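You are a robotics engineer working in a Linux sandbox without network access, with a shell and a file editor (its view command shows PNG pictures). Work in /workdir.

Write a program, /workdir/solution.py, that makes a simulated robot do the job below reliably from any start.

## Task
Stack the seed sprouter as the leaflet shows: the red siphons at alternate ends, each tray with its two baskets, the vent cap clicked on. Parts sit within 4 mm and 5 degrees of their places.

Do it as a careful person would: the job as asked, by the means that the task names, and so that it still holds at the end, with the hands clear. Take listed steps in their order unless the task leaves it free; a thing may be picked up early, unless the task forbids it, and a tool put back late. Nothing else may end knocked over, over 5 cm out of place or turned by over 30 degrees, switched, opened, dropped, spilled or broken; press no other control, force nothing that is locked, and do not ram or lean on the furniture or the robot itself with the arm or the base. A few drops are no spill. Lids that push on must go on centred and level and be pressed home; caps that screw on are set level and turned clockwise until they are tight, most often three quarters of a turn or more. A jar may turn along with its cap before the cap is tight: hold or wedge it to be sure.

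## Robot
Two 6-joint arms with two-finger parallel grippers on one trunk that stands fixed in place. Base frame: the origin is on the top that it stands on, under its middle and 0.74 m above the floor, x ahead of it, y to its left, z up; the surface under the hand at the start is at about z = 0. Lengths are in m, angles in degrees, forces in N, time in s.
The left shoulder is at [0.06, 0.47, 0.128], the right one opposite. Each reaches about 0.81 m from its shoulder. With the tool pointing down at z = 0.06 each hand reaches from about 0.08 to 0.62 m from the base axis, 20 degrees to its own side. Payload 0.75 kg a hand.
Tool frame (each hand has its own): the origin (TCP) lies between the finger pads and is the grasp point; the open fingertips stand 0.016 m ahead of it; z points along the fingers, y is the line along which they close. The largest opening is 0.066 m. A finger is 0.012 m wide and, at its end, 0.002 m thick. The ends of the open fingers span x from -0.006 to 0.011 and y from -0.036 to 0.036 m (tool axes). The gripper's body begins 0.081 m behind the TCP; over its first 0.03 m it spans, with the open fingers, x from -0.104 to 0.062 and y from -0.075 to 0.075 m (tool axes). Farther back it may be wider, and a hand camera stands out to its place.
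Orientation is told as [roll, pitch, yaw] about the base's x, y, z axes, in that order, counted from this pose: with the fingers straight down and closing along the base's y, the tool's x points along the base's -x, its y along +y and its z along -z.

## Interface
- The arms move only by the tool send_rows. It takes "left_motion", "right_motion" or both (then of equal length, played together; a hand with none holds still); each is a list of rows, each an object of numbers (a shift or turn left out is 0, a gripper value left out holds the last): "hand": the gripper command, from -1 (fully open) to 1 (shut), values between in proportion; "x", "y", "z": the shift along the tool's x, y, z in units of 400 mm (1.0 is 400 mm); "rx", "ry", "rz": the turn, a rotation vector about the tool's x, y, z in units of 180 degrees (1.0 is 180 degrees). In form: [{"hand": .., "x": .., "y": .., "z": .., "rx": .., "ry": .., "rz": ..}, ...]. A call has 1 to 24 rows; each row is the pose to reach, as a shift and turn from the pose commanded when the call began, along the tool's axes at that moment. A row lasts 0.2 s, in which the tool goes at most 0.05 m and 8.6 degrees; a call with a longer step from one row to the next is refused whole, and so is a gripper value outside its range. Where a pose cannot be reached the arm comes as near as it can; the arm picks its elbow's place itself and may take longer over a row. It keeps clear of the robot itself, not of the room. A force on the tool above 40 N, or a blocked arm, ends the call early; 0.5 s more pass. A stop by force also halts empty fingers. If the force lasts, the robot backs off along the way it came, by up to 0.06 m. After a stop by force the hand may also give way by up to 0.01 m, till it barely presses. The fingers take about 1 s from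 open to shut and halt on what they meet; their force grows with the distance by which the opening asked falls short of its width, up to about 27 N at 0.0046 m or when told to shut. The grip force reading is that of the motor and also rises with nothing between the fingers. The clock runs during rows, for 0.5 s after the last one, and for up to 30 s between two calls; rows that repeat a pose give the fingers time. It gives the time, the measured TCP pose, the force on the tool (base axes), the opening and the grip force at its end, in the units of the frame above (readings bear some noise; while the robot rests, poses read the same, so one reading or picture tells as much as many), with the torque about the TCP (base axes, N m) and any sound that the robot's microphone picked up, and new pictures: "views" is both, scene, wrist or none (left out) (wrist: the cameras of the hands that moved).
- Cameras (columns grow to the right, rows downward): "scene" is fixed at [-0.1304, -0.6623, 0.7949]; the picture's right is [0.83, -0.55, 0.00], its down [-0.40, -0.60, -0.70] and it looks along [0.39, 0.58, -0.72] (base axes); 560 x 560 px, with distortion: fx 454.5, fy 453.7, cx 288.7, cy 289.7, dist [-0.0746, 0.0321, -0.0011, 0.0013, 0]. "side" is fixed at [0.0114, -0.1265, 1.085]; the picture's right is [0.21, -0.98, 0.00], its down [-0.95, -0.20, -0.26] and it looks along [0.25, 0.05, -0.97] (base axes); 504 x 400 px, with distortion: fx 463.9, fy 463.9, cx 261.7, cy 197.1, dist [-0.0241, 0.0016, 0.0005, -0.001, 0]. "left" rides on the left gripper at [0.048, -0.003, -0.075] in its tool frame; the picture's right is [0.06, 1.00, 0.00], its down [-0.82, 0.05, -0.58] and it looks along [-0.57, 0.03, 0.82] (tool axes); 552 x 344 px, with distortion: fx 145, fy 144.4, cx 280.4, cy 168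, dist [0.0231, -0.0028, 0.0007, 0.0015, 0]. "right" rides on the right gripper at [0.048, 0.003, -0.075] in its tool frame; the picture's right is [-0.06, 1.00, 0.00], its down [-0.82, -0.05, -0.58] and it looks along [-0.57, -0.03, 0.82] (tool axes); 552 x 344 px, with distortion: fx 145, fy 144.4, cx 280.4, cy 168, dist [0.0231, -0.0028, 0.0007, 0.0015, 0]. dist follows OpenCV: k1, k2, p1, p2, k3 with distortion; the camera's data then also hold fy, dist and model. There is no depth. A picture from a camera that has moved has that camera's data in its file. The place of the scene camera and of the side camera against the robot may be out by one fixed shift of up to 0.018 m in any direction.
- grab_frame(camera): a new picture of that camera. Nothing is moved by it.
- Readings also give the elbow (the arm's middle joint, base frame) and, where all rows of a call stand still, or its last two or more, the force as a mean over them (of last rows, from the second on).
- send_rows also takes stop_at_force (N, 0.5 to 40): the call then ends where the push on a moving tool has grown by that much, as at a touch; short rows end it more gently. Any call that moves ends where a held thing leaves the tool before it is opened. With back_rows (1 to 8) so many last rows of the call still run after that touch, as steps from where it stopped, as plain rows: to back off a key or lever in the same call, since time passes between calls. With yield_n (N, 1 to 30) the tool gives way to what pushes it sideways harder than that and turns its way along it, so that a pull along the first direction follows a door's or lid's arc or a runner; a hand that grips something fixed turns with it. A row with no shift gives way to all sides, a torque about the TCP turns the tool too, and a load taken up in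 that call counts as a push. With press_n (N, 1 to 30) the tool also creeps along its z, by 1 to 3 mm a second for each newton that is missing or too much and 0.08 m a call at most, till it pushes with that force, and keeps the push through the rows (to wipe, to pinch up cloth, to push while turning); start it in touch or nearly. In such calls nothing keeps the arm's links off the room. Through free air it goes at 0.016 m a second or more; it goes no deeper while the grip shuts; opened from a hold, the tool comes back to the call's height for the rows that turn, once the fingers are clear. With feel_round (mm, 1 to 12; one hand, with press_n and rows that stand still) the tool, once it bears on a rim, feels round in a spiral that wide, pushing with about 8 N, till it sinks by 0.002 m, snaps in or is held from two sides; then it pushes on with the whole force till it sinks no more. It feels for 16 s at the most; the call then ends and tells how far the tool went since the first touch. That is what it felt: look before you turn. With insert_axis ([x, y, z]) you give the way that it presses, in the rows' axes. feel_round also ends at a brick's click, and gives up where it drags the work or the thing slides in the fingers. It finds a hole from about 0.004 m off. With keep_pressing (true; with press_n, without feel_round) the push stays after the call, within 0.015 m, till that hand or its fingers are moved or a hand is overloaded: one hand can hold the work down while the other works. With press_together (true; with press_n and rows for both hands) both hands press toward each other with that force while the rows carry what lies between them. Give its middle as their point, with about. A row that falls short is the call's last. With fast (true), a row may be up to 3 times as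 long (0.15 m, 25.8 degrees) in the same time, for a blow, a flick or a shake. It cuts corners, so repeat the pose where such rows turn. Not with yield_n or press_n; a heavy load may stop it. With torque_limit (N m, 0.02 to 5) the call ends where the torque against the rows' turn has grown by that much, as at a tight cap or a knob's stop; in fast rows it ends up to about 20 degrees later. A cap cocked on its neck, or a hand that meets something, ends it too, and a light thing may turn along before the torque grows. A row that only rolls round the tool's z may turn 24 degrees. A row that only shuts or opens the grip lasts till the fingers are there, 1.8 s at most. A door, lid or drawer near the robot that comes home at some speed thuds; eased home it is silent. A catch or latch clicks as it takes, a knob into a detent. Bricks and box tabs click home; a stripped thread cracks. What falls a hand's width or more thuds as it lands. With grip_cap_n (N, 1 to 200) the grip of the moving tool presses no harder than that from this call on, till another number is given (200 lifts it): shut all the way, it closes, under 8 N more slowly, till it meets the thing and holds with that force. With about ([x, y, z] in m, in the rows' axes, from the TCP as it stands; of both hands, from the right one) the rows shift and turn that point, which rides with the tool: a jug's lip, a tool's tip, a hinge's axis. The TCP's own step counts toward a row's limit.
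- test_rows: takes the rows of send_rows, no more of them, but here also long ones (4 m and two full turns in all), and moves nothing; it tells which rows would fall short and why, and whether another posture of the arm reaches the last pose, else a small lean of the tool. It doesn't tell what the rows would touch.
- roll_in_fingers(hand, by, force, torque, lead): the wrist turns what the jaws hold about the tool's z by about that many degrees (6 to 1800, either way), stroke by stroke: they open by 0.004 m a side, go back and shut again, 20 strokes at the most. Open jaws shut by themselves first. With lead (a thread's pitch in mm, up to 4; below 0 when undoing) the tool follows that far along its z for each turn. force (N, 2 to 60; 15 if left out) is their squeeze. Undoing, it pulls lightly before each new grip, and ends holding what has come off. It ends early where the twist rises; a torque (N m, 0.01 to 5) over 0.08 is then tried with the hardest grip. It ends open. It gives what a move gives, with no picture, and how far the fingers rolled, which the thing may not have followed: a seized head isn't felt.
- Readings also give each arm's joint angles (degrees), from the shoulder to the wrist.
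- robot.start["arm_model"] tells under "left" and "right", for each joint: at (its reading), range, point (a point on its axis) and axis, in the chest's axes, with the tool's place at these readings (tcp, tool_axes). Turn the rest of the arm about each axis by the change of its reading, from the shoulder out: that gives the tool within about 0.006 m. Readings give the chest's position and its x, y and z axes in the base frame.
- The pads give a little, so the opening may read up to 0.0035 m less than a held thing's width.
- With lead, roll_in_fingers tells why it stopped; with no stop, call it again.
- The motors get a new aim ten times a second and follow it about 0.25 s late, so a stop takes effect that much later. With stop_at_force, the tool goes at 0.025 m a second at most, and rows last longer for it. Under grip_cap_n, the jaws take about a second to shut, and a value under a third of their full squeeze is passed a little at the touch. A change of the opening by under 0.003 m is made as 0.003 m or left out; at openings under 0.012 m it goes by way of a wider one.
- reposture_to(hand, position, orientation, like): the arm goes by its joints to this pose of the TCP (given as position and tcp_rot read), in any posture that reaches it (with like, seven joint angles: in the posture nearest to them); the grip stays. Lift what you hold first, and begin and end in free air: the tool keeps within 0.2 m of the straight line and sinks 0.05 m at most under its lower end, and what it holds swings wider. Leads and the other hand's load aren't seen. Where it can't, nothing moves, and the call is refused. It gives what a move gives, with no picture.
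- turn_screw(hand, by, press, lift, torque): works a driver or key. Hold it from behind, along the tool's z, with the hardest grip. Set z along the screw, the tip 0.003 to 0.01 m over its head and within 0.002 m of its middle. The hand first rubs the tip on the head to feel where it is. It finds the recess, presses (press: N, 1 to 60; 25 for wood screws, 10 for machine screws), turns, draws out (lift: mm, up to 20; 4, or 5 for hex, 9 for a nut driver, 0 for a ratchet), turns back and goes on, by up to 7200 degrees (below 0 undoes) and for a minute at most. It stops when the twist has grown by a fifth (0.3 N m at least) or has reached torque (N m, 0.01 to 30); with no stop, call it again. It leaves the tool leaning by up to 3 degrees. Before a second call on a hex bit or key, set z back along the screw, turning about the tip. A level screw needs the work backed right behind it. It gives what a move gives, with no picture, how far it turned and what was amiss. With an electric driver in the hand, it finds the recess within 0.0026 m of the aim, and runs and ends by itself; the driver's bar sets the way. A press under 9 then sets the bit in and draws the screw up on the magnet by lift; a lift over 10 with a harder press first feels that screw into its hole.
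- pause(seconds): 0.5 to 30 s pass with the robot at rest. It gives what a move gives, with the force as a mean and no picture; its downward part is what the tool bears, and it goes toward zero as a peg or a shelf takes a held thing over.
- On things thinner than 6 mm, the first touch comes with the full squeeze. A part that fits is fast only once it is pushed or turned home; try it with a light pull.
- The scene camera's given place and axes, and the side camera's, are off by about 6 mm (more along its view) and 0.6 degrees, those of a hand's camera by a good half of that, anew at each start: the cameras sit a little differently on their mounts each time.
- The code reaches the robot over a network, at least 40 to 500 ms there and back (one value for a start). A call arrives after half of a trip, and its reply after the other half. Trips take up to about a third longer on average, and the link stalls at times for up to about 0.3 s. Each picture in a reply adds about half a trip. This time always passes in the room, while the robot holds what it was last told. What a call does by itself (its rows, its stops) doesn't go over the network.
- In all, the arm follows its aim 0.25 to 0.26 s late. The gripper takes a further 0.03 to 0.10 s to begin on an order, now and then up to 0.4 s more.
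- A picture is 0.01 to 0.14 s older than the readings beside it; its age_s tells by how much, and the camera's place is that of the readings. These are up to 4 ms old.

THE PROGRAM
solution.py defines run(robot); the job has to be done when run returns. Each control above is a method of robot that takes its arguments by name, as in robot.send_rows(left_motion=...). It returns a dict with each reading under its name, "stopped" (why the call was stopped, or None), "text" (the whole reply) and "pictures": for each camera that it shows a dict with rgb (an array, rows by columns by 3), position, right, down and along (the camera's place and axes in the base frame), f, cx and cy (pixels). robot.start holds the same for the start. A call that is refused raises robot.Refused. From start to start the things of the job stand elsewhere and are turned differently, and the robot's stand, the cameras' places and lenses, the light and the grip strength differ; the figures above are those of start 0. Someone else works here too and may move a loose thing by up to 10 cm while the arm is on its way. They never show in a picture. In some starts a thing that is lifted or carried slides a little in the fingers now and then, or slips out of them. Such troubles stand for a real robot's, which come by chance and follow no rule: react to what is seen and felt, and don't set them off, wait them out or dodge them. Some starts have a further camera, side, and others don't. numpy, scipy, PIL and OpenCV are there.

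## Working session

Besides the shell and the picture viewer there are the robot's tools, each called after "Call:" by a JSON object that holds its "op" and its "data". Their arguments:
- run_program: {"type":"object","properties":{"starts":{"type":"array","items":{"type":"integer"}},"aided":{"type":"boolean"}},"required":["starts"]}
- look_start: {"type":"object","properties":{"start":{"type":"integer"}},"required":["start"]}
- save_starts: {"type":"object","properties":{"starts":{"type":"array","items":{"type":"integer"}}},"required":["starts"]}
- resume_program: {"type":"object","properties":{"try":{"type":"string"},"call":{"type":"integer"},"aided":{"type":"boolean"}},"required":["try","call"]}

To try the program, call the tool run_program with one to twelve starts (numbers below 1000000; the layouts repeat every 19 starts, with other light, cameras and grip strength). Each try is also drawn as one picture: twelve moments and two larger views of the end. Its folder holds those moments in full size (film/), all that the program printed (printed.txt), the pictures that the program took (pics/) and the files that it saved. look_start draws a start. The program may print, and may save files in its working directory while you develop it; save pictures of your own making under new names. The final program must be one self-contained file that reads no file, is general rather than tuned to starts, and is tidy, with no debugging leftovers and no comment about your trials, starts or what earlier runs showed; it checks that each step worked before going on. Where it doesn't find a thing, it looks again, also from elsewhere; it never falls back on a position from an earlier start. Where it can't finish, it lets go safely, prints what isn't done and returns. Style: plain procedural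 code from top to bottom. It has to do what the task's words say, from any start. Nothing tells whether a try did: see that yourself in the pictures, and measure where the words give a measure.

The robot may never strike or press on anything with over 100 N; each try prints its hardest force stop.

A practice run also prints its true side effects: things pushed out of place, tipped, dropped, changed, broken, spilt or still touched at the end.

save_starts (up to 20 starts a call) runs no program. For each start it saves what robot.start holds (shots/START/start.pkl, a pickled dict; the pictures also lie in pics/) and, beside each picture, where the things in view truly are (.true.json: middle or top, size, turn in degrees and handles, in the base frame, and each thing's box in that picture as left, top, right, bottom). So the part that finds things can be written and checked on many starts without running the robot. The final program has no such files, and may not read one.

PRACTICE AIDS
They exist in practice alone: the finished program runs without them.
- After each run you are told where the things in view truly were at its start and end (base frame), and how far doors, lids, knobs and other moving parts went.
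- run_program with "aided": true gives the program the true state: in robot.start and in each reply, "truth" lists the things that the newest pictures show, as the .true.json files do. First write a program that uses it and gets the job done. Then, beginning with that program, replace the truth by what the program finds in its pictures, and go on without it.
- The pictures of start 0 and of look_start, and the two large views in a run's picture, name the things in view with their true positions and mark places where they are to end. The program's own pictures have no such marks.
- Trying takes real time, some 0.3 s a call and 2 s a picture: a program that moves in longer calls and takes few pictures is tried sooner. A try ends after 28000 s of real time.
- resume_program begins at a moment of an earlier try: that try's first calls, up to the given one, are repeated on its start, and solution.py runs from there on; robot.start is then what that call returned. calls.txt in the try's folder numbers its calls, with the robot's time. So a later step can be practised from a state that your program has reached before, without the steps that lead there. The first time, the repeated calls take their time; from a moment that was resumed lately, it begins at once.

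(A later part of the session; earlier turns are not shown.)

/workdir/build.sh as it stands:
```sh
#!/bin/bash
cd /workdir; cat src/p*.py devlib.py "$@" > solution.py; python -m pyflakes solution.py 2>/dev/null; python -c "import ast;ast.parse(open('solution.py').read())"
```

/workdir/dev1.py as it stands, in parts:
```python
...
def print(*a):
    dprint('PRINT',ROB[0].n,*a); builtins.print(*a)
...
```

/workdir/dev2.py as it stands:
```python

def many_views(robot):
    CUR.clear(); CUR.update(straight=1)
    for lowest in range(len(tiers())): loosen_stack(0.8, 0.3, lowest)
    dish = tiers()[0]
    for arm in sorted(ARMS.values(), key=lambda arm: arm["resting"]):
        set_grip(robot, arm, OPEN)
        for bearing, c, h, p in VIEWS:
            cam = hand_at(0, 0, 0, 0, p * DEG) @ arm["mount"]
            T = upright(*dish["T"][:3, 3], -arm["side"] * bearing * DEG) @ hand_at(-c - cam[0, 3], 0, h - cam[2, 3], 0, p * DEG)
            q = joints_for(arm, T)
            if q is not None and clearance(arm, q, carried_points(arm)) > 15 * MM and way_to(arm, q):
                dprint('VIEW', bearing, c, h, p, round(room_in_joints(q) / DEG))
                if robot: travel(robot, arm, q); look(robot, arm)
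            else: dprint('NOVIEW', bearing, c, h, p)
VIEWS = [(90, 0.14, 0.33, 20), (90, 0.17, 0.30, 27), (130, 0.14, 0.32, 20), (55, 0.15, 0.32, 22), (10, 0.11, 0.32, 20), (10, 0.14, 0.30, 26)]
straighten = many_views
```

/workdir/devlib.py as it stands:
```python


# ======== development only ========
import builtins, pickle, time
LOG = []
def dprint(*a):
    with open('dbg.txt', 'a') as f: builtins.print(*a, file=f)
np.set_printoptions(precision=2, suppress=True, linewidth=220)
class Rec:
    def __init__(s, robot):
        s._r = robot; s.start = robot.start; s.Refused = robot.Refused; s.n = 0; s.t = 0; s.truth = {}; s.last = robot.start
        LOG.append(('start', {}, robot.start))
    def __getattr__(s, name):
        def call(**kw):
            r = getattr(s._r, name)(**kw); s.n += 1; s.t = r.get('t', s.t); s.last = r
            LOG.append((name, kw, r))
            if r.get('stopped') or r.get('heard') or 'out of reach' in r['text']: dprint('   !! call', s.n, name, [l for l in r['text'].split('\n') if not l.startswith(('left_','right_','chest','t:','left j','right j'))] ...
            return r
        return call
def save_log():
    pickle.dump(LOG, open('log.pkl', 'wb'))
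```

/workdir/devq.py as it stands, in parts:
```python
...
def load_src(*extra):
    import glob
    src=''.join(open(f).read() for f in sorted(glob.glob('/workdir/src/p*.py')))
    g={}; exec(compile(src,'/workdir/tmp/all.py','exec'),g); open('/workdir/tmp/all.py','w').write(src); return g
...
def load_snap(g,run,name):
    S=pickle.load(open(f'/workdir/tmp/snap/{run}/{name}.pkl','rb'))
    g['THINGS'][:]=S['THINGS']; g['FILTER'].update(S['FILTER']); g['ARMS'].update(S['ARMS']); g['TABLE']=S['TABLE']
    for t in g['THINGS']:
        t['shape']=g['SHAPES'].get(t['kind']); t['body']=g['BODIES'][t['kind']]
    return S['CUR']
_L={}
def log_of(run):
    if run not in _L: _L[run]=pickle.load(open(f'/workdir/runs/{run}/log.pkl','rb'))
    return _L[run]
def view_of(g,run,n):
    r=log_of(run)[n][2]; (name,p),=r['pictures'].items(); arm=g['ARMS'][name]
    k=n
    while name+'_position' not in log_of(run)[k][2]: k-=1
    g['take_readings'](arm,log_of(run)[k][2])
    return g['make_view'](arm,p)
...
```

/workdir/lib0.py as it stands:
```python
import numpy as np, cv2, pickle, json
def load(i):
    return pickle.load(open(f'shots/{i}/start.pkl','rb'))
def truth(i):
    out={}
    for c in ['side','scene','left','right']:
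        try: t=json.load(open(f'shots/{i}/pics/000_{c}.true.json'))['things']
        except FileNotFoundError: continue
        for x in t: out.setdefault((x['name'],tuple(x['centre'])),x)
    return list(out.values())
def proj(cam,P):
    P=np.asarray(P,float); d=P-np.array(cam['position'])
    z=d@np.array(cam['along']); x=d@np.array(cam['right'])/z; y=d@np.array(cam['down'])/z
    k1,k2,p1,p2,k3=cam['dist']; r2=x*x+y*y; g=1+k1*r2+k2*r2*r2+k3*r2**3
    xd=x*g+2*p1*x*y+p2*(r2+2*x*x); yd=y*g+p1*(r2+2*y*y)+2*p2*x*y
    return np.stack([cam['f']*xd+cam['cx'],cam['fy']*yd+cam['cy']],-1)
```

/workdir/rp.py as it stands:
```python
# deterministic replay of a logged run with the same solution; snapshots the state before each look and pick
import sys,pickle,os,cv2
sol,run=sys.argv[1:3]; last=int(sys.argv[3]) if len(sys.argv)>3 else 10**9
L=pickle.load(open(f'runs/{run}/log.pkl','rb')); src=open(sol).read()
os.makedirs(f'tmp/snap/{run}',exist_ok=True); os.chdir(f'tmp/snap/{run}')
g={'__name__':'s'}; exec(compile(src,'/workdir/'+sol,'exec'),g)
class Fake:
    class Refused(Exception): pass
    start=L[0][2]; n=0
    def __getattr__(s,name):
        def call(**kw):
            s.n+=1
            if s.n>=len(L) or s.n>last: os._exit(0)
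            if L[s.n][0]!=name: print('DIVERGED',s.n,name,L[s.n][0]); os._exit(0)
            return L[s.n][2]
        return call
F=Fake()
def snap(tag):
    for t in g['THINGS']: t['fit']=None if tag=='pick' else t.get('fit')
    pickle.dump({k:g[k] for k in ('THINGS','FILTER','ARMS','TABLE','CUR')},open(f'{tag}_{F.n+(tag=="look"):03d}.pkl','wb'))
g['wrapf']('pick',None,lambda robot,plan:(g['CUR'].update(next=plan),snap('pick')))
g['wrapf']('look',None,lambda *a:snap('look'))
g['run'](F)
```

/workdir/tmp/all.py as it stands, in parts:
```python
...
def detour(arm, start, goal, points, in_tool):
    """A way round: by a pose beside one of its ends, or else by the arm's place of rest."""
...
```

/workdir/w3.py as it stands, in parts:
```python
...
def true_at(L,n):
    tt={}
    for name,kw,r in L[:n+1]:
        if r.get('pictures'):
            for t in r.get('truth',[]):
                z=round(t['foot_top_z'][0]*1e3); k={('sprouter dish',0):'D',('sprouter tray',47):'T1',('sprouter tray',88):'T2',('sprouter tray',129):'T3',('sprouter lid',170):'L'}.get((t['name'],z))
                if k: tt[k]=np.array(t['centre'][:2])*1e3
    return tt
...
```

```bash
cd /workdir; export OMP_NUM_THREADS=1; sed -i 's/if q is not None and clearance(arm, q, carried_points(arm)) > 15/if q is not None and room_in_joints(q) > 8 * DEG and clearance(arm, q, carried_points(arm)) > 15/' dev2.py; ./build.sh dev1.py dev2.py; cp solution.py tmp/sol019.py; sed -n '/PICK tray/,/PLACE/p' runs/018_start52/dbg.txt | cut -c1-170 | head -70
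```

```text
PICK tray [0.303, 0.144, -0.0] left 90 16 cost 1.7 call 40 t 55.6
   look 43 thing 1.00/0.70 base -   TRUE [0.296, 0.148] yaw -88.0 tilt 0 z [0.0, 0.046]
   look 45 thing 0.92/0.58 base -   TRUE [0.296, 0.148] yaw -88.0 tilt 0 z [0.0, 0.046]
   settle 1 [  0.5   1.7  -2.3 |  0.5  -0.1   0.0] -> [ -0.5  -0.5  -2.0 | -0.1   0.2   0.1]
   settle 1 [ -0.9   1.0  -0.8 |  0.2   0.1   0.1] -> [  0.1   0.2  -0.3 |  0.0  -0.2  -0.0]
   grip 5.1
   look 50 thing 0.93/0.50 base -   TRUE [0.296, 0.15] yaw -88.0 tilt 0 z [0.0, 0.046]
   look 52 thing 0.98/0.47 base -  d[ -0.4   0.4  -0.3 |  0.4  -0.0   0.3] TRUE [0.295, 0.152] yaw -88.0 tilt 0 z [0.058, 0.106]
  PLACE on dish call 52
PICK tray [0.21, -0.308, -0.0] right 90 0 cost 0.0 call 188 t 334.6
   look 192 thing 1.00/0.67 base -   TRUE [0.203, -0.307] yaw -83.0 tilt 0 z [0.0, 0.046]
   look 194 thing 0.96/0.60 base -   TRUE [0.203, -0.307] yaw -83.0 tilt 0 z [0.0, 0.046]
   grip 5.1
   look 197 thing 0.80/0.54 base -   TRUE [0.203, -0.306] yaw -83.0 tilt 0 z [0.0, 0.046]
   look 199 thing 0.61/0.60 base -  d[ -0.1   0.4  -0.3 |  0.3   0.1   0.1] TRUE [0.204, -0.307] yaw -83.0 tilt 0 z [0.06, 0.106]
  PLACE on tray call 199
PICK tray [0.141, 0.12, -0.0] right 90 16 cost 1.2 call 295 t 520.0
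   look 301 thing 0.40/0.79 base -   TRUE [0.135, 0.122] yaw -17.0 tilt 0 z [0.0, 0.046]
PRINT 301 the tray is not where it was; trying again
   look 307 thing 0.40/0.79 base -   TRUE [0.135, 0.122] yaw -17.0 tilt 0 z [0.0, 0.046]
   FOUND tray [[0.14, 0.119, 0.0]]
PICK tray [0.141, 0.121, -0.0] right -90 8 cost 1.0 call 307 t 555.9
   look 312 thing 0.45/0.77 base -   TRUE [0.135, 0.122] yaw -17.0 tilt 0 z [0.0, 0.046]
   look 314 thing 0.55/0.71 base -   TRUE [0.135, 0.122] yaw -17.0 tilt 0 z [0.0, 0.046]
   settle 2 [ -0.7  -0.9  -3.6 | -0.3  -0.2   0.3] -> [ -0.4  -0.1  -3.9 | -0.2  -0.4   0.3]
   grip 0.0
PRINT 318 the fingers did not close on the tray; trying again
PICK tray [0.14, 0.121, -0.0] left -90 -24 cost 5.1 call 321 t 583.0
   look 326 thing 1.00/0.65 base -   TRUE [0.133, 0.122] yaw -17.0 tilt 0 z [0.0, 0.046]
PRINT 326 the tray lies the other way round; trying again
PICK tray [0.14, 0.12, -0.0] right 90 16 cost 5.2 call 328 t 601.2
   look 333 thing 0.40/0.80 base -   TRUE [0.133, 0.122] yaw -17.0 tilt 0 z [0.0, 0.046]
PRINT 333 the tray is not where it was; trying again
   look 339 thing 0.40/0.80 base -   TRUE [0.133, 0.122] yaw -17.0 tilt 0 z [0.0, 0.046]
   FOUND tray [[0.135, 0.124, 0.0]]
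PICK tray [0.139, 0.121, -0.0] right 90 16 cost 1.2 call 339 t 634.2
   look 344 thing 0.41/0.79 base -   TRUE [0.133, 0.122] yaw -17.0 tilt 0 z [0.0, 0.046]
   look 346 thing 0.64/0.69 base -   TRUE [0.133, 0.122] yaw -17.0 tilt 0 z [0.0, 0.046]
   settle 1 [  0.1   0.5   0.3 |  0.4   0.1   1.3] -> [ -0.7   1.0   2.4 |  0.5   0.5   0.4]
   settle 2 [ -1.3   1.3   1.2 | -0.1  -0.0  -0.1] -> [ -0.1   0.6   0.9 | -0.2  -0.3  -0.0]
   grip 5.1
   look 352 thing 0.54/0.63 base -   TRUE [0.133, 0.122] yaw -17.0 tilt 0 z [0.0, 0.046]
   look 354 thing 0.45/0.63 base -  d[ -0.0   0.0   0.0 |  0.0   0.0  -0.0] TRUE [0.132, 0.122] yaw -17.0 tilt 1 z [0.058, 0.106]
  PLACE on tray call 354
```

Call:
{"op": "run_program", "data": {"starts": [57,58,59,60,61,62,63], "aided": true}}

```text
start 57: the program ran to its end; ended at 1128 s after 549 calls; force stops 0; side effects: none; picture: runs/019_start57/film.png
truly, at the start (base frame, m): sprouter dish middle [0.23, -0.02, 0.026], turned -90.0 degrees; sprouter tray middle [0.09, 0.227, 0.023], turned 34.0 degrees; siphon cap middle [0.133, 0.076, 0.015], turned -96.0 degrees; green seed basket middle [0.446, 0.252, 0.015], turned 113.0 degrees; green seed basket middle [0.44, 0.113, 0.015], turned -90.0 degrees; sprouter tray middle [0.07, -0.303, 0.023], turned 175.0 degrees; siphon cap middle [0.126, 0.028, 0.015], turned 156.0 degrees; orange seed basket middle [0.373, 0.011, 0.015], turned -99.0 degrees; orange seed basket middle [0.393, -0.085, 0.015], turned -122.0 degrees; sprouter tray middle [0.293, 0.247, 0.023], turned -90.0 degrees; siphon cap middle [0.126, -0.032, 0.015], turned 75.0 degrees; purple seed basket middle [0.353, -0.195, 0.015], turned 6.0 degrees; purple seed basket middle [0.361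, -0.308, 0.015], turned -1.0 degrees; sprouter lid middle [0.244, -0.275, 0.014], turned -83.0 degrees; vent cap middle [0.093, -0.136, 0.011], turned 72.0 degrees; sprouter leaflet middle [0.554, -0.29, 0.133], turned -90.0 degrees
truly, at the end (base frame, m): sprouter dish middle [0.23, -0.02, 0.026], turned -90.0 degrees; sprouter tray middle [0.231, -0.02, 0.152], turned -90.0 degrees; siphon cap middle [0.231, -0.084, 0.153], turned -135.0 degrees; green seed basket middle [0.232, -0.028, 0.071], turned 90.0 degrees; green seed basket middle [0.231, 0.037, 0.071], turned 90.0 degrees; sprouter tray middle [0.231, -0.02, 0.111], turned 90.0 degrees; siphon cap middle [0.232, 0.044, 0.112], turned -157.0 degrees; orange seed basket middle [0.233, -0.014, 0.112], turned 90.0 degrees; orange seed basket middle [0.231, -0.076, 0.112], turned -90.0 degrees; sprouter tray middle [0.231, -0.02, 0.07], turned -90.0 degrees; siphon cap middle [0.231, -0.084, 0.071], turned 159.0 degrees; purple seed basket middle [0.231, 0.037, 0.153], turned 90.0 degrees; purple seed basket middle [0.23, -0.027, 0.153], turned 90.0 degrees; sprouter lid middle [0.232, -0.02, 0.184], turned 90.0 degrees; vent cap middle [0.232, -0.02, 0.191], turned 145.0 degrees; sprouter leaflet middle [0.554, -0.29, 0.133], turned -90.0 degrees
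the right arm has no free way; trying again
The sprouter is stacked.

start 58: the program ran to its end; ended at 1009 s after 629 calls; force stops 0; side effects: none; picture: runs/019_start58/film.png
truly, at the start (base frame, m): sprouter dish middle [0.287, 0.059, 0.026], turned -86.0 degrees; sprouter tray middle [0.061, 0.228, 0.023], turned 1.0 degrees; siphon cap middle [0.077, 0.055, 0.015], turned -165.0 degrees; green seed basket middle [0.441, 0.353, 0.015], turned 114.0 degrees; green seed basket middle [0.399, 0.193, 0.015], turned -174.0 degrees; sprouter tray middle [0.069, -0.216, 0.023], turned 59.0 degrees; siphon cap middle [0.169, 0.138, 0.015], turned -90.0 degrees; orange seed basket middle [0.532, 0.079, 0.015], turned 38.0 degrees; orange seed basket middle [0.419, -0.008, 0.015], turned 29.0 degrees; sprouter tray middle [0.249, 0.285, 0.023], turned -90.0 degrees; siphon cap middle [0.084, -0.014, 0.015], turned 115.0 degrees; purple seed basket middle [0.444, -0.145, 0.015], turned -33.0 degrees; purple seed basket middle [0.45, -0.283, 0.015], turned -17.0 degrees; sprouter lid middle [0.321, -0.166, 0.014], turned 86.0 degrees; vent cap middle [0.206, -0.101, 0.011], turned 1.0 degrees; sprouter leaflet middle [0.604, -0.24, 0.133], turned -90.0 degrees
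truly, at the end (base frame, m): sprouter dish middle [0.287, 0.059, 0.026], turned -86.0 degrees; sprouter tray middle [0.287, 0.059, 0.07], turned -86.0 degrees; siphon cap middle [0.285, 0.123, 0.112], turned 23.0 degrees; green seed basket middle [0.285, 0.115, 0.071], turned -87.0 degrees; green seed basket middle [0.289, 0.05, 0.071], turned -87.0 degrees; sprouter tray middle [0.288, 0.06, 0.111], turned 94.0 degrees; siphon cap middle [0.291, -0.005, 0.071], turned 178.0 degrees; orange seed basket middle [0.288, 0.067, 0.112], turned 93.0 degrees; orange seed basket middle [0.293, 0.004, 0.112], turned 94.0 degrees; sprouter tray middle [0.289, 0.06, 0.152], turned -86.0 degrees; siphon cap middle [0.292, -0.003, 0.153], turned -177.0 degrees; purple seed basket middle [0.287, 0.117, 0.153], turned -86.0 degrees; purple seed basket middle [0.29, 0.054, 0.153], turned -86.0 degrees; sprouter lid middle [0.29, 0.06, 0.184], turned 94.0 degrees; vent cap middle [0.29, 0.06, 0.191], turned -15.0 degrees
the orange basket does not go home; trying again
The sprouter is stacked.

start 59: the program ran to its end; ended at 901 s after 519 calls; force stops 0; side effects: none; picture: runs/019_start59/film.png
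truly, at the start (base frame, m): sprouter dish middle [0.316, -0.013, 0.026], turned -88.0 degrees; sprouter tray middle [0.226, 0.231, 0.023], turned -95.0 degrees; siphon cap middle [0.226, 0.022, 0.015], turned 97.0 degrees; green seed basket middle [0.511, 0.348, 0.015], turned 31.0 degrees; green seed basket middle [0.539, 0.137, 0.015], turned -109.0 degrees; sprouter tray middle [0.264, -0.261, 0.023], turned -92.0 degrees; siphon cap middle [0.175, 0.101, 0.015], turned 140.0 degrees; orange seed basket middle [0.468, 0.026, 0.015], turned -174.0 degrees; orange seed basket middle [0.467, -0.076, 0.015], turned -83.0 degrees; sprouter tray middle [0.353, 0.239, 0.023], turned -95.0 degrees; siphon cap middle [0.114, 0.082, 0.015], turned 154.0 degrees; purple seed basket middle [0.481, -0.245, 0.015], turned -9.0 degrees; purple seed basket middle [0.468, -0.409, 0.015], turned -64.0 degrees; sprouter lid middle [0.38, -0.221, 0.014], turned -87.0 degrees; vent cap middle [0.192, -0.057, 0.011], turned -179.0 degrees; sprouter leaflet middle [0.644, -0.19, 0.133], turned -89.0 degrees
truly, at the end (base frame, m): sprouter dish middle [0.316, -0.013, 0.026], turned -88.0 degrees; sprouter tray middle [0.318, -0.015, 0.152], turned -88.0 degrees; siphon cap middle [0.319, -0.077, 0.071], turned 10.0 degrees; green seed basket middle [0.315, 0.044, 0.071], turned 92.0 degrees; green seed basket middle [0.317, -0.022, 0.071], turned -88.0 degrees; sprouter tray middle [0.317, -0.014, 0.111], turned 92.0 degrees; siphon cap middle [0.315, 0.049, 0.112], turned -18.0 degrees; orange seed basket middle [0.317, -0.007, 0.112], turned -88.0 degrees; orange seed basket middle [0.319, -0.071, 0.112], turned 92.0 degrees; sprouter tray middle [0.316, -0.014, 0.07],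 turned -88.0 degrees; siphon cap middle [0.319, -0.078, 0.153], turned -120.0 degrees; purple seed basket middle [0.318, -0.024, 0.153], turned -88.0 degrees; purple seed basket middle [0.315, 0.041, 0.153], turned -88.0 degrees; sprouter lid middle [0.318, -0.015, 0.184], turned 92.0 degrees; vent cap middle [0.318, -0.015, 0.191], turned -107.0 degrees
The sprouter is stacked.

start 60: the program ran to its end; ended at 852 s after 496 calls; force stops 0; side effects: none; picture: runs/019_start60/film.png
truly, at the start (base frame, m): sprouter dish middle [0.332, -0.026, 0.026], turned -95.0 degrees; sprouter tray middle [0.176, 0.213, 0.023], turned 122.0 degrees; siphon cap middle [0.142, 0.034, 0.015], turned 123.0 degrees; green seed basket middle [0.514, 0.355, 0.015], turned 149.0 degrees; green seed basket middle [0.523, 0.15, 0.015], turned -54.0 degrees; sprouter tray middle [0.153, -0.178, 0.023], turned 174.0 degrees; siphon cap middle [0.217, 0.083, 0.015], turned -145.0 degrees; orange seed basket middle [0.505, 0.034, 0.015], turned -2.0 degrees; orange seed basket middle [0.465, -0.081, 0.015], turned -8.0 degrees; sprouter tray middle [0.375, 0.229, 0.023], turned -91.0 degrees; siphon cap middle [0.209, -0.007, 0.015], turned 135.0 degrees; purple seed basket middle [0.461, -0.206, 0.015], turned -5.0 degrees; purple seed basket middle [0.474, -0.315, 0.015], turned 178.0 degrees; sprouter lid middle [0.331, -0.294, 0.014], turned -99.0 degrees; vent cap middle [0.209, -0.058, 0.011], turned -25.0 degrees; sprouter leaflet middle [0.631, -0.334, 0.133], turned -93.0 degrees
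truly, at the end (base frame, m): sprouter dish middle [0.332, -0.026, 0.026], turned -95.0 degrees; sprouter tray middle [0.333, -0.025, 0.07], turned -95.0 degrees; siphon cap middle [0.326, -0.086, 0.153], turned -173.0 degrees; green seed basket middle [0.334, -0.034, 0.071], turned 85.0 degrees; green seed basket middle [0.34, 0.03, 0.071], turned -95.0 degrees; sprouter tray middle [0.333, -0.024, 0.111], turned 85.0 degrees; siphon cap middle [0.34, 0.039, 0.112], turned -22.0 degrees; orange seed basket middle [0.335, -0.017, 0.112], turned 84.0 degrees; orange seed basket middle [0.328, -0.079, 0.112], turned -95.0 degrees; sprouter tray middle [0.332, -0.024, 0.152], turned -95.0 degrees; siphon cap middle [0.327, -0.088, 0.071], turned 98.0 degrees; purple seed basket middle [0.331, -0.031, 0.153], turned 84.0 degrees; purple seed basket middle [0.337, 0.033, 0.153], turned -95.0 degrees; sprouter lid middle [0.332, -0.023, 0.184], turned 85.0 degrees; vent cap middle [0.332, -0.023, 0.191], turned 41.0 degrees; sprouter leaflet middle [0.631, -0.334, 0.133], turned -93.0 degrees
the green basket is not where it was; trying again
the purple basket is not where it was; trying again
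The sprouter is stacked.

start 61: the program ran to its end; ended at 970 s after 588 calls; force stops 0; side effects: none; picture: runs/019_start61/film.png
truly, at the start (base frame, m): sprouter dish middle [0.264, -0.009, 0.026], turned -85.0 degrees; sprouter tray middle [0.142, 0.226, 0.023], turned -96.0 degrees; siphon cap middle [0.158, 0.082, 0.015], turned -68.0 degrees; green seed basket middle [0.442, 0.319, 0.015], turned -96.0 degrees; green seed basket middle [0.578, 0.128, 0.015], turned -135.0 degrees; sprouter tray middle [0.045, -0.219, 0.023], turned 12.0 degrees; siphon cap middle [0.169, 0.027, 0.015], turned 105.0 degrees; orange seed basket middle [0.378, 0.041, 0.015], turned 174.0 degrees; orange seed basket middle [0.407, -0.063, 0.015], turned -176.0 degrees; sprouter tray middle [0.297, 0.238, 0.023], turned -76.0 degrees; siphon cap middle [0.099, -0.001, 0.015], turned -11.0 degrees; purple seed basket middle [0.373, -0.179, 0.015], turned 7.0 degrees; purple seed basket middle [0.42, -0.293, 0.015], turned -10.0 degrees; sprouter lid middle [0.288, -0.378, 0.014], turned 118.0 degrees; vent cap middle [0.123, -0.088, 0.011], turned -56.0 degrees; sprouter leaflet middle [0.583, -0.263, 0.133], turned -93.0 degrees
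truly, at the end (base frame, m): sprouter dish middle [0.264, -0.008, 0.026], turned -85.0 degrees; sprouter tray middle [0.265, -0.006, 0.152], turned -85.0 degrees; siphon cap middle [0.26, 0.056, 0.112], turned 82.0 degrees; green seed basket middle [0.26, 0.049, 0.071], turned -85.0 degrees; green seed basket middle [0.265, -0.015, 0.071], turned -85.0 degrees; sprouter tray middle [0.265, -0.007, 0.111], turned 95.0 degrees; siphon cap middle [0.27, -0.071, 0.071], turned 13.0 degrees; orange seed basket middle [0.265, 0.0, 0.112], turned -86.0 degrees; orange seed basket middle [0.271, -0.062, 0.112], turned 94.0 degrees; sprouter tray middle [0.265, -0.008, 0.07], turned -85.0 degrees; siphon cap middle [0.27, -0.069, 0.153], turned 49.0 degrees; purple seed basket middle [0.26, 0.049, 0.153], turned -85.0 degrees; purple seed basket middle [0.267, -0.012, 0.153], turned -85.0 degrees; sprouter lid middle [0.265, -0.006, 0.184], turned -85.0 degrees; vent cap middle [0.265, -0.006, 0.191], turned -8.0 degrees; sprouter leaflet middle [0.583, -0.263, 0.133], turned -93.0 degrees
the orange basket is not where it was; trying again
The sprouter is stacked.

start 62: the program ran to its end; ended at 880 s after 534 calls; force stops 0; side effects: none; picture: runs/019_start62/film.png
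truly, at the start (base frame, m): sprouter dish middle [0.328, -0.026, 0.026], turned -88.0 degrees; sprouter tray middle [0.17, 0.255, 0.023], turned -148.0 degrees; siphon cap middle [0.177, -0.011, 0.015], turned 52.0 degrees; green seed basket middle [0.372, 0.366, 0.015], turned 32.0 degrees; green seed basket middle [0.594, 0.156, 0.015], turned -94.0 degrees; sprouter tray middle [0.153, -0.246, 0.023], turned -121.0 degrees; siphon cap middle [0.124, -0.044, 0.015], turned 143.0 degrees; orange seed basket middle [0.587, 0.006, 0.015], turned 167.0 degrees; orange seed basket middle [0.494, -0.07, 0.015], turned 177.0 degrees; sprouter tray middle [0.378, 0.187, 0.023], turned -94.0 degrees; siphon cap middle [0.239, 0.046, 0.015], turned -90.0 degrees; purple seed basket middle [0.457, -0.195, 0.015], turned -174.0 degrees; purple seed basket middle [0.446, -0.322, 0.015], turned -127.0 degrees; sprouter lid middle [0.311, -0.272, 0.014], turned -93.0 degrees; vent cap middle [0.231, -0.113, 0.011], turned -8.0 degrees; sprouter leaflet middle [0.655, -0.298, 0.133], turned -90.0 degrees
truly, at the end (base frame, m): sprouter dish middle [0.328, -0.025, 0.026], turned -88.0 degrees; sprouter tray middle [0.33, -0.023, 0.152], turned -88.0 degrees; siphon cap middle [0.333, -0.087, 0.153], turned 55.0 degrees; green seed basket middle [0.326, 0.033, 0.071], turned -88.0 degrees; green seed basket middle [0.328, -0.031, 0.071], turned -88.0 degrees; sprouter tray middle [0.329, -0.024, 0.111], turned 92.0 degrees; siphon cap middle [0.327, 0.039, 0.112], turned 42.0 degrees; orange seed basket middle [0.329, -0.018, 0.112], turned 92.0 degrees; orange seed basket middle [0.333, -0.079, 0.112], turned 92.0 degrees; sprouter tray middle [0.329, -0.025, 0.07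], turned -88.0 degrees; siphon cap middle [0.331, -0.088, 0.071], turned -178.0 degrees; purple seed basket middle [0.332, -0.029, 0.153], turned -88.0 degrees; purple seed basket middle [0.329, 0.033, 0.153], turned 92.0 degrees; sprouter lid middle [0.33, -0.023, 0.184], turned 92.0 degrees; vent cap middle [0.33, -0.023, 0.191], turned 67.0 degrees
The sprouter is stacked.

start 63: the program ran to its end; ended at 1180 s after 612 calls; force stops 0; side effects: none; picture: runs/019_start63/film.png
truly, at the start (base frame, m): sprouter dish middle [0.362, -0.04, 0.026], turned -79.0 degrees; sprouter tray middle [0.169, 0.241, 0.023], turned -116.0 degrees; siphon cap middle [0.233, 0.106, 0.015], turned 148.0 degrees; green seed basket middle [0.658, 0.178, 0.015], turned 117.0 degrees; green seed basket middle [0.486, 0.167, 0.015], turned -15.0 degrees; sprouter tray middle [0.108, -0.228, 0.023], turned -141.0 degrees; siphon cap middle [0.165, -0.036, 0.015], turned 7.0 degrees; orange seed basket middle [0.531, 0.036, 0.015], turned 11.0 degrees; orange seed basket middle [0.481, -0.077, 0.015], turned 0.0 degrees; sprouter tray middle [0.366, 0.22, 0.023], turned -78.0 degrees; siphon cap middle [0.156, -0.078, 0.015], turned -93.0 degrees; purple seed basket middle [0.486, -0.19, 0.015], turned 0.0 degrees; purple seed basket middle [0.462, -0.331, 0.015], turned 21.0 degrees; sprouter lid middle [0.325, -0.273, 0.014], turned -74.0 degrees; vent cap middle [0.098, -0.061, 0.011], turned -81.0 degrees; sprouter leaflet middle [0.641, -0.268, 0.133], turned -86.0 degrees
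truly, at the end (base frame, m): sprouter dish middle [0.362, -0.04, 0.026], turned -79.0 degrees; sprouter tray middle [0.362, -0.039, 0.07], turned -79.0 degrees; siphon cap middle [0.351, 0.024, 0.112], turned 71.0 degrees; green seed basket middle [0.364, -0.046, 0.071], turned -79.0 degrees; green seed basket middle [0.351, 0.017, 0.071], turned -79.0 degrees; sprouter tray middle [0.363, -0.038, 0.111], turned 101.0 degrees; siphon cap middle [0.375, -0.102, 0.071], turned 35.0 degrees; orange seed basket middle [0.361, -0.031, 0.112], turned 100.0 degrees; orange seed basket middle [0.375, -0.095, 0.112], turned -79.0 degrees; sprouter tray middle [0.364, -0.038, 0.152], turned -79.0 degrees; siphon cap middle [0.376, -0.1, 0.153], turned 3.0 degrees; purple seed basket middle [0.354, 0.018, 0.153], turned -79.0 degrees; purple seed basket middle [0.367, -0.047, 0.153], turned 101.0 degrees; sprouter lid middle [0.364, -0.037, 0.184], turned 101.0 degrees; vent cap middle [0.364, -0.037, 0.191], turned -145.0 degrees
the siphon is not where it was; trying again
the siphon is not where it was; trying again
the tray is not where it was; trying again
The sprouter is stacked.
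```

```bash
cd /workdir; export OMP_NUM_THREADS=1; (for s in 57 58 59 60; do python rp.py tmp/sol019.py 019_start$s; done ) >/dev/null & (for s in 61 62 63; do python rp.py tmp/sol019.py 019_start$s; done) > /dev/null; wait; for s in 57 58 63; do echo == $s; sed -n '/DONE vent cap True/,$p' runs/019_start$s/dbg.txt | grep side| cut -c1-260; done
```

```text
Still running in the background as job /tmp/bash_jobs.1000/6ccc468b05a7 (pid 7803).
```

```bash
cd /workdir; export OMP_NUM_THREADS=1; cat /tmp/bash_jobs.1000/6ccc468b05a7/stdout; cat > w4.py <<'EOF'
# per-view lean: each view alone, with loose camera and loose lid
from devq import *
import glob,devq,re,collections
from w3 import true_at
g=load_src(); sp=g['spread']
own=eval(sys.argv[1]); S=collections.defaultdict(list)
for d in sorted(glob.glob('tmp/snap/019*')):
    run=d[9:]; devq._L.clear(); L=log_of(run); txt=open(f'runs/{run}/dbg.txt').read()
    views=re.findall(r'VIEW (\d+ \S+ \S+ \d+) \d+\n(?:.*detour.*\n)*\s+side (\d+) (\w+)',txt); n0=int(views[0][1])
    tt=true_at(L,len(L)); tr=tt['L']-tt['D']; out=[]
    for key,n,armn in views:
        load_snap(g,run,'look_%03d'%n0)
        for k in range(1,5): g['loosen_stack'](1.5,0.3,k)
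        v=view_of(g,run,int(n)); g['loosen_node'](v['arm']['errors'][8],sp(*own)); g['track'](v); T=g['tiers']()
        e=(T[-1]['T'][:2,3]-T[0]['T'][:2,3])*1e3-tr
        if g['in_sight'](T[0]) and g['in_sight'](T[-1]): S[(armn,key)].append(e); out.append('%s%s'%(armn[0],e.round(1)))
        else: out.append('-')
    print(run,tr,' '.join(out))
for k in sorted(S): print(k,len(S[k]),np.mean(S[k],0),np.std(S[k],0))
EOF
python w4.py "(0,0,0,0)" > tmp/w4a.txt & python w4.py "(1.5,1.5,0.5,0.5)" > tmp/w4b.txt; wait; cat tmp/w4a.txt tmp/w4b.txt
```

```text
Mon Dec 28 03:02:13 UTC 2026
== 57
   side 521 right sup ['0.93/0.20', '-', '0.85/0.14', '1.00/0.20', '0.87/0.83'] est [[0.6, -0.0], [1.0, -0.2], [0.8, 0.3], [1.0, 1.3]] true [[1.0, 0.0], [1.0, 0.0], [1.0, 0.0], [2.0, 0.0]] [230. -20.]
   side 523 right sup ['1.00/0.13', '-', '1.00/0.14', '1.00/0.27', '0.88/0.82'] est [[0.5, -0.0], [0.9, -0.3], [0.6, 0.5], [1.2, 1.3]] true [[1.0, 0.0], [1.0, 0.0], [1.0, 0.0], [2.0, 0.0]] [230. -20.]
   side 525 right sup ['1.00/0.52', '1.00/0.11', '1.00/0.14', '1.00/0.07', '0.80/0.45'] est [[0.4, -0.0], [0.8, -0.1], [0.4, 0.5], [1.0, 1.2]] true [[1.0, 0.0], [1.0, 0.0], [1.0, 0.0], [2.0, 0.0]] [230. -20.]
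   side 527 right sup ['0.96/0.50', '1.00/0.12', '0.27/0.12', '-', '1.00/0.49'] est [[0.3, 0.2], [0.9, -0.0], [0.6, 0.6], [1.2, 1.3]] true [[1.0, 0.0], [1.0, 0.0], [1.0, 0.0], [2.0, 0.0]] [230. -20.]
   side 529 right sup ['1.00/0.39', '1.00/0.12', '1.00/0.13', '1.00/0.24', '0.96/0.84'] est [[0.2, 0.1], [0.8, 0.1], [0.8, 0.3], [1.5, 0.8]] true [[1.0, 0.0], [1.0, 0.0], [1.0, 0.0], [2.0, 0.0]] [230. -20.]
   side 531 right sup ['0.87/0.40', '1.00/0.11', '1.00/0.14', '0.86/0.15', '0.89/0.57'] est [[0.3, 0.2], [1.0, 0.1], [1.0, 0.5], [1.8, 0.7]] true [[1.0, 0.0], [1.0, 0.0], [1.0, 0.0], [2.0, 0.0]] [230. -20.]
   side 536 left sup ['-', '-', '0.92/0.12', '0.93/0.54', '0.96/0.98'] est [[0.3, 0.2], [1.1, 0.1], [1.1, 0.5], [1.6, 0.6]] true [[1.0, 0.0], [1.0, 0.0], [1.0, 0.0], [2.0, 0.0]] [230. -20.]
   side 538 left sup ['1.00/0.10', '-', '1.00/0.14', '1.00/0.41', '0.84/1.00'] est [[0.3, 0.2], [1.1, 0.1], [1.1, 0.5], [1.6, 0.4]] true [[1.0, 0.0], [1.0, 0.0], [1.0, 0.0], [2.0, 0.0]] [230. -20.]
   side 540 left sup ['1.00/0.51', '1.00/0.11', '1.00/0.14', '-', '0.95/0.61'] est [[0.2, 0.1], [1.0, -0.0], [1.0, 0.3], [1.5, 0.2]] true [[1.0, 0.0], [1.0, 0.0], [1.0, 0.0], [2.0, 0.0]] [230. -20.]
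   side 542 left sup ['1.00/0.50', '0.83/0.12', '0.28/0.08', '-', '0.90/0.64'] est [[0.1, -0.0], [1.0, -0.0], [1.0, 0.3], [1.5, 0.1]] true [[1.0, 0.0], [1.0, 0.0], [1.0, 0.0], [2.0, 0.0]] [230. -20.]
   side 544 left sup ['1.00/0.37', '1.00/0.11', '1.00/0.12', '0.87/0.14', '1.00/0.81'] est [[0.1, -0.0], [1.0, -0.0], [1.0, 0.4], [1.5, 0.2]] true [[1.0, 0.0], [1.0, 0.0], [1.0, 0.0], [2.0, 0.0]] [230. -20.]
   side 546 left sup ['0.88/0.39', '1.00/0.12', '1.00/0.13', '0.92/0.13', '0.58/0.43'] est [[0.1, 0.0], [1.0, -0.1], [1.0, 0.4], [1.6, 0.2]] true [[1.0, 0.0], [1.0, 0.0], [1.0, 0.0], [2.0, 0.0]] [230. -20.]
== 58
   side 608 left sup ['1.00/0.26', '-', '0.00/0.07', '0.85/0.07', '0.91/0.83'] est [[-0.4, -0.0], [0.2, -0.3], [0.1, 0.1], [1.2, -0.1]] true [[0.0, 0.0], [1.0, 1.0], [2.0, 1.0], [3.0, 1.0]] [287.  59.]
   side 610 left sup ['0.85/0.30', '-', '1.00/0.13', '0.75/0.18', '0.91/0.90'] est [[-0.2, 0.2], [0.5, 0.2], [0.1, 0.2], [1.4, -0.3]] true [[0.0, 0.0], [1.0, 1.0], [2.0, 1.0], [3.0, 1.0]] [287.  59.]
   side 612 left sup ['1.00/0.56', '1.00/0.12', '0.92/0.15', '1.00/0.10', '0.87/0.83'] est [[-0.4, 0.2], [0.4, 0.4], [0.1, 0.3], [1.2, -0.1]] true [[0.0, 0.0], [1.0, 1.0], [2.0, 1.0], [3.0, 1.0]] [287.  59.]
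   side 614 left sup ['1.00/0.56', '1.00/0.11', '0.37/0.11', '-', '0.94/0.91'] est [[-0.8, -0.7], [0.5, 0.1], [0.3, 0.2], [1.6, -0.1]] true [[0.0, 0.0], [1.0, 1.0], [2.0, 1.0], [3.0, 1.0]] [287.  59.]
   side 616 left sup ['0.94/0.36', '1.00/0.11', '1.00/0.13', '1.00/0.15', '0.97/0.86'] est [[-0.8, -0.4], [0.4, 0.1], [0.4, 0.4], [1.9, 0.2]] true [[0.0, 0.0], [1.0, 1.0], [2.0, 1.0], [3.0, 1.0]] [287.  59.]
   side 618 left sup ['1.00/0.39', '1.00/0.11', '1.00/0.14', '1.00/0.13', '0.96/0.77'] est [[-0.8, -0.3], [0.5, 0.3], [0.5, 0.5], [2.1, 0.4]] true [[0.0, 0.0], [1.0, 1.0], [2.0, 1.0], [3.0, 1.0]] [287.  59.]
   side 622 right sup ['0.84/0.23', '-', '1.00/0.10', '1.00/0.10', '0.09/0.99'] est [[-0.8, -0.2], [0.5, 0.3], [0.6, 0.6], [2.1, 0.5]] true [[0.0, 0.0], [1.0, 1.0], [2.0, 1.0], [3.0, 1.0]] [287.  59.]
   side 624 right sup ['0.86/0.22', '-', '0.75/0.13', '0.83/0.11', '0.88/1.00'] est [[-0.8, -0.2], [0.5, 0.3], [0.7, 0.6], [2.1, 0.7]] true [[0.0, 0.0], [1.0, 1.0], [2.0, 1.0], [3.0, 1.0]] [287.  59.]
   side 626 right sup ['1.00/0.53', '0.77/0.13', '0.83/0.13', '-', '0.66/0.47'] est [[-0.7, -0.1], [0.6, 0.4], [0.8, 0.7], [2.1, 0.7]] true [[0.0, 0.0], [1.0, 1.0], [2.0, 1.0], [3.0, 1.0]] [287.  59.]
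== 63
   side 591 right sup ['0.95/0.25', '-', '1.00/0.08', '0.82/0.32', '0.98/0.83'] est [[-0.8, 0.4], [0.3, -0.3], [1.2, 0.8], [2.1, 3.5]] true [[0.0, 1.0], [1.0, 2.0], [2.0, 2.0], [2.0, 3.0]] [362. -40.]
   side 593 right sup ['1.00/0.38', '-', '0.69/0.08', '1.00/0.29', '1.00/0.83'] est [[-0.8, 0.5], [0.1, -0.1], [1.1, 1.1], [2.0, 3.8]] true [[0.0, 1.0], [1.0, 2.0], [2.0, 2.0], [2.0, 3.0]] [362. -40.]
   side 595 right sup ['0.90/0.58', '1.00/0.13', '0.46/0.15', '-', '1.00/0.44'] est [[-0.7, 0.5], [0.3, 0.0], [1.3, 1.3], [2.2, 4.1]] true [[0.0, 1.0], [1.0, 2.0], [2.0, 2.0], [2.0, 3.0]] [362. -40.]
   side 597 right sup ['1.00/0.37', '0.88/0.13', '0.52/0.14', '0.22/0.21', '1.00/0.50'] est [[-0.6, 0.7], [0.3, -0.1], [1.3, 1.1], [2.3, 3.4]] true [[0.0, 1.0], [1.0, 2.0], [2.0, 2.0], [2.0, 3.0]] [362. -40.]
   side 599 right sup ['0.77/0.39', '0.37/0.11', '0.36/0.12', '0.36/0.14', '0.92/0.41'] est [[-0.5, 0.6], [0.4, -0.1], [1.4, 1.1], [2.4, 3.3]] true [[0.0, 1.0], [1.0, 2.0], [2.0, 2.0], [2.0, 3.0]] [362. -40.]
   side 603 left sup ['0.86/0.21', '-', '-', '0.92/0.54', '0.95/1.00'] est [[-0.5, 0.5], [0.5, -0.1], [1.5, 1.2], [2.4, 3.0]] true [[0.0, 1.0], [1.0, 2.0], [2.0, 2.0], [2.0, 3.0]] [362. -40.]
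   side 605 left sup ['0.90/0.21', '-', '-', '1.00/0.39', '0.97/1.00'] est [[-0.5, 0.5], [0.4, -0.2], [1.3, 1.0], [2.5, 2.8]] true [[0.0, 1.0], [1.0, 2.0], [2.0, 2.0], [2.0, 3.0]] [362. -40.]
   side 607 left sup ['0.95/0.51', '0.24/0.11', '0.30/0.11', '-', '0.90/0.70'] est [[-0.4, 0.4], [0.4, -0.3], [1.3, 0.9], [2.5, 2.6]] true [[0.0, 1.0], [1.0, 2.0], [2.0, 2.0], [2.0, 3.0]] [362. -40.]
   side 609 left sup ['1.00/0.38', '0.00/0.07', '0.35/0.13', '0.09/0.13', '0.95/0.55'] est [[-0.5, 0.4], [0.3, -0.3], [1.3, 0.9], [2.5, 2.6]] true [[0.0, 1.0], [1.0, 2.0], [2.0, 2.0], [2.0, 3.0]] [362. -40.]
019_start57 [2. 0.] r[-1.1  1.7] r[-0.7  1. ] r[-1.7  1.2] r[-0.   1.7] r[ 0.2 -0.2] r[1.4 0.1] - l[-1.6 -2.1] l[-2.4 -1.6] l[ 1.1 -1.6] l[-0.2  0.2] l[ 1.  -0.1]
019_start58 [3. 1.] l[-1.9 -1.3] l[-1.2 -0.3] l[-2.  -1.2] l[-0. -2.] l[-0.1 -0.1] l[ 0.7 -0.2] r[-1.1  2.6] r[-0.9  1.8] r[-0.   2.2]
019_start59 [ 2. -2.] r[-0.1  3. ] r[0.3 4. ] r[-1.6  1.8] r[1.2 2.3] r[1.2 0.6] r[1.4 0.5] l[-0.3 -0.4] l[-0.1 -0.9] l[ 1.2 -1.6] l[ 0.5 -0.1] l[ 1.2 -0.2]
019_start60 [0. 3.] r[0.1 0.2] r[-0.5  1.8] r[-2.1  1.2] r[1.  1.8] r[ 0.3 -0.3] r[1. 0.] l[-0.5 -2.6] l[-0.3 -2. ] l[ 0.4 -1.7] l[ 0.8 -0.4]
019_start61 [1. 2.] r[-1.4  1.6] r[-1.   1.3] r[-3.   0.8] r[1.2 2.5] r[ 0.3 -0.3] - - l[-1.9 -2.5] l[-2.  -1.6] l[-0.1 -1.9] l[ 0.3 -0.6] l[ 1.2 -0.5]
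019_start62 [2. 2.] r[-0.6  2. ] r[-0.5  1.4] r[-2.2  1.1] r[0.6 2. ] r[1.  0.4] r[1.  0.4] - l[-0.6 -1.6] l[ 0.5 -1.1] l[ 0.8 -0.3]
019_start63 [2. 3.] r[-0.1  0.7] r[-0.1  0.5] r[1.5 2.2] r[ 1.  -0.3] r[ 1.7 -0.2] l[ 0.5 -2.5] l[ 0.7 -2.4] l[ 1. -2.] l[ 0.9 -0.6]
('left', '10 0.11 0.32 20') 4 [ 0.13 -0.15] [0.29 0.28]
('left', '10 0.14 0.3 26') 7 [ 0.94 -0.33] [0.19 0.17]
('left', '130 0.14 0.32 20') 3 [-2.15 -1.46] [0.17 0.2 ]
('left', '55 0.15 0.32 22') 7 [ 0.57 -1.7 ] [0.5  0.29]
('left', '90 0.14 0.33 20') 4 [-0.55 -1.68] [0.85 0.89]
('left', '90 0.17 0.3 27') 7 [-0.7  -1.69] [0.85 0.74]
('right', '10 0.11 0.32 20') 6 [ 0.68 -0.  ] [0.42 0.36]
('right', '10 0.14 0.3 26') 5 [1.3  0.17] [0.28 0.25]
('right', '130 0.14 0.32 20') 5 [-2.11  1.23] [0.49 0.33]
('right', '55 0.15 0.32 22') 7 [0.77 2.1 ] [0.55 0.25]
('right', '90 0.14 0.33 20') 7 [-0.64  1.7 ] [0.54 0.91]
('right', '90 0.17 0.3 27') 7 [-0.49  1.7 ] [0.43 1.03]
019_start57 [2. 0.] r[-1.3  1.9] - r[-2.1  1.6] r[0.8 2.4] r[ 0.1 -0.2] r[1.2 0.2] - l[-2.  -2.2] l[-2.5 -1.9] l[ 0.5 -1.4] l[-0.3 -0.1] l[ 0.8 -0.2]
019_start58 [3. 1.] l[-1.7 -1.5] l[-1.  -0.1] l[-2.5 -1.4] l[ 0.  -1.7] l[-0.3 -0.2] l[ 0.5 -0.2] r[-0.7  2.3] r[-0.7  1.1] r[0.4 2.2]
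019_start59 [ 2. -2.] r[0.1 2.8] r[0.7 3.7] r[-1.9  1.9] r[1.5 2.1] r[0.8 0.6] r[1.6 0.9] l[-0.5 -0.2] l[-0.3 -0.7] l[ 1.9 -0.8] l[0.4 0.5] l[ 0.9 -0. ]
019_start60 [0. 3.] r[0.8 0.5] r[0.3 2.1] r[-1.4  1.2] r[1.4 1.3] r[ 1.  -0.1] r[ 1.  -0.1] l[-0.2 -2.7] l[-0.1 -1.2] l[ 0.8 -1.9] l[ 0.5 -0.1]
019_start61 [1. 2.] r[-1.4  1.2] r[-1.4  1.3] r[-2.5  1.2] r[0.9 2.8] r[-0.2  0.1] r[2.  0.2] - l[-2.  -1.9] l[-2.1 -1.8] l[-0.3 -2. ] l[-0.  -0.4] l[ 0.4 -0.3]
019_start62 [2. 2.] r[-0.6  2. ] r[0.4 1.3] r[-2.1  1.3] r[0.8 2. ] r[0.8 0.2] r[1.6 0.1] - l[-0.6 -0.7] l[ 1.3 -1.2] l[0.9 0.2]
019_start63 [2. 3.] r[0.1 1.1] r[-0.2  0.7] r[1.5 2.2] r[ 0.8 -0.5] r[ 1.5 -0.1] l[ 0.5 -2.4] l[ 1.4 -1.9] l[ 0.6 -2.2] l[ 0.8 -0.4]
('left', '10 0.11 0.32 20') 4 [-0.06 -0.04] [0.3  0.33]
('left', '10 0.14 0.3 26') 7 [ 0.7  -0.14] [0.2  0.17]
('left', '130 0.14 0.32 20') 3 [-2.39 -1.71] [0.17 0.19]
('left', '55 0.15 0.32 22') 7 [ 0.7  -1.62] [0.69 0.45]
('left', '90 0.14 0.33 20') 4 [-0.46 -1.69] [0.78 0.95]
('left', '90 0.17 0.3 27') 7 [-0.68 -1.23] [1.09 0.73]
('right', '10 0.11 0.32 20') 6 [0.55 0.02] [0.45 0.34]
('right', '10 0.14 0.3 26') 6 [1.47 0.2 ] [0.31 0.33]
('right', '130 0.14 0.32 20') 5 [-1.99  1.43] [0.36 0.28]
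('right', '55 0.15 0.32 22') 7 [1.03 2.15] [0.41 0.43]
('right', '90 0.14 0.33 20') 7 [-0.44  1.69] [0.73 0.72]
('right', '90 0.17 0.3 27') 6 [-0.16  1.71] [0.72 0.99]
```

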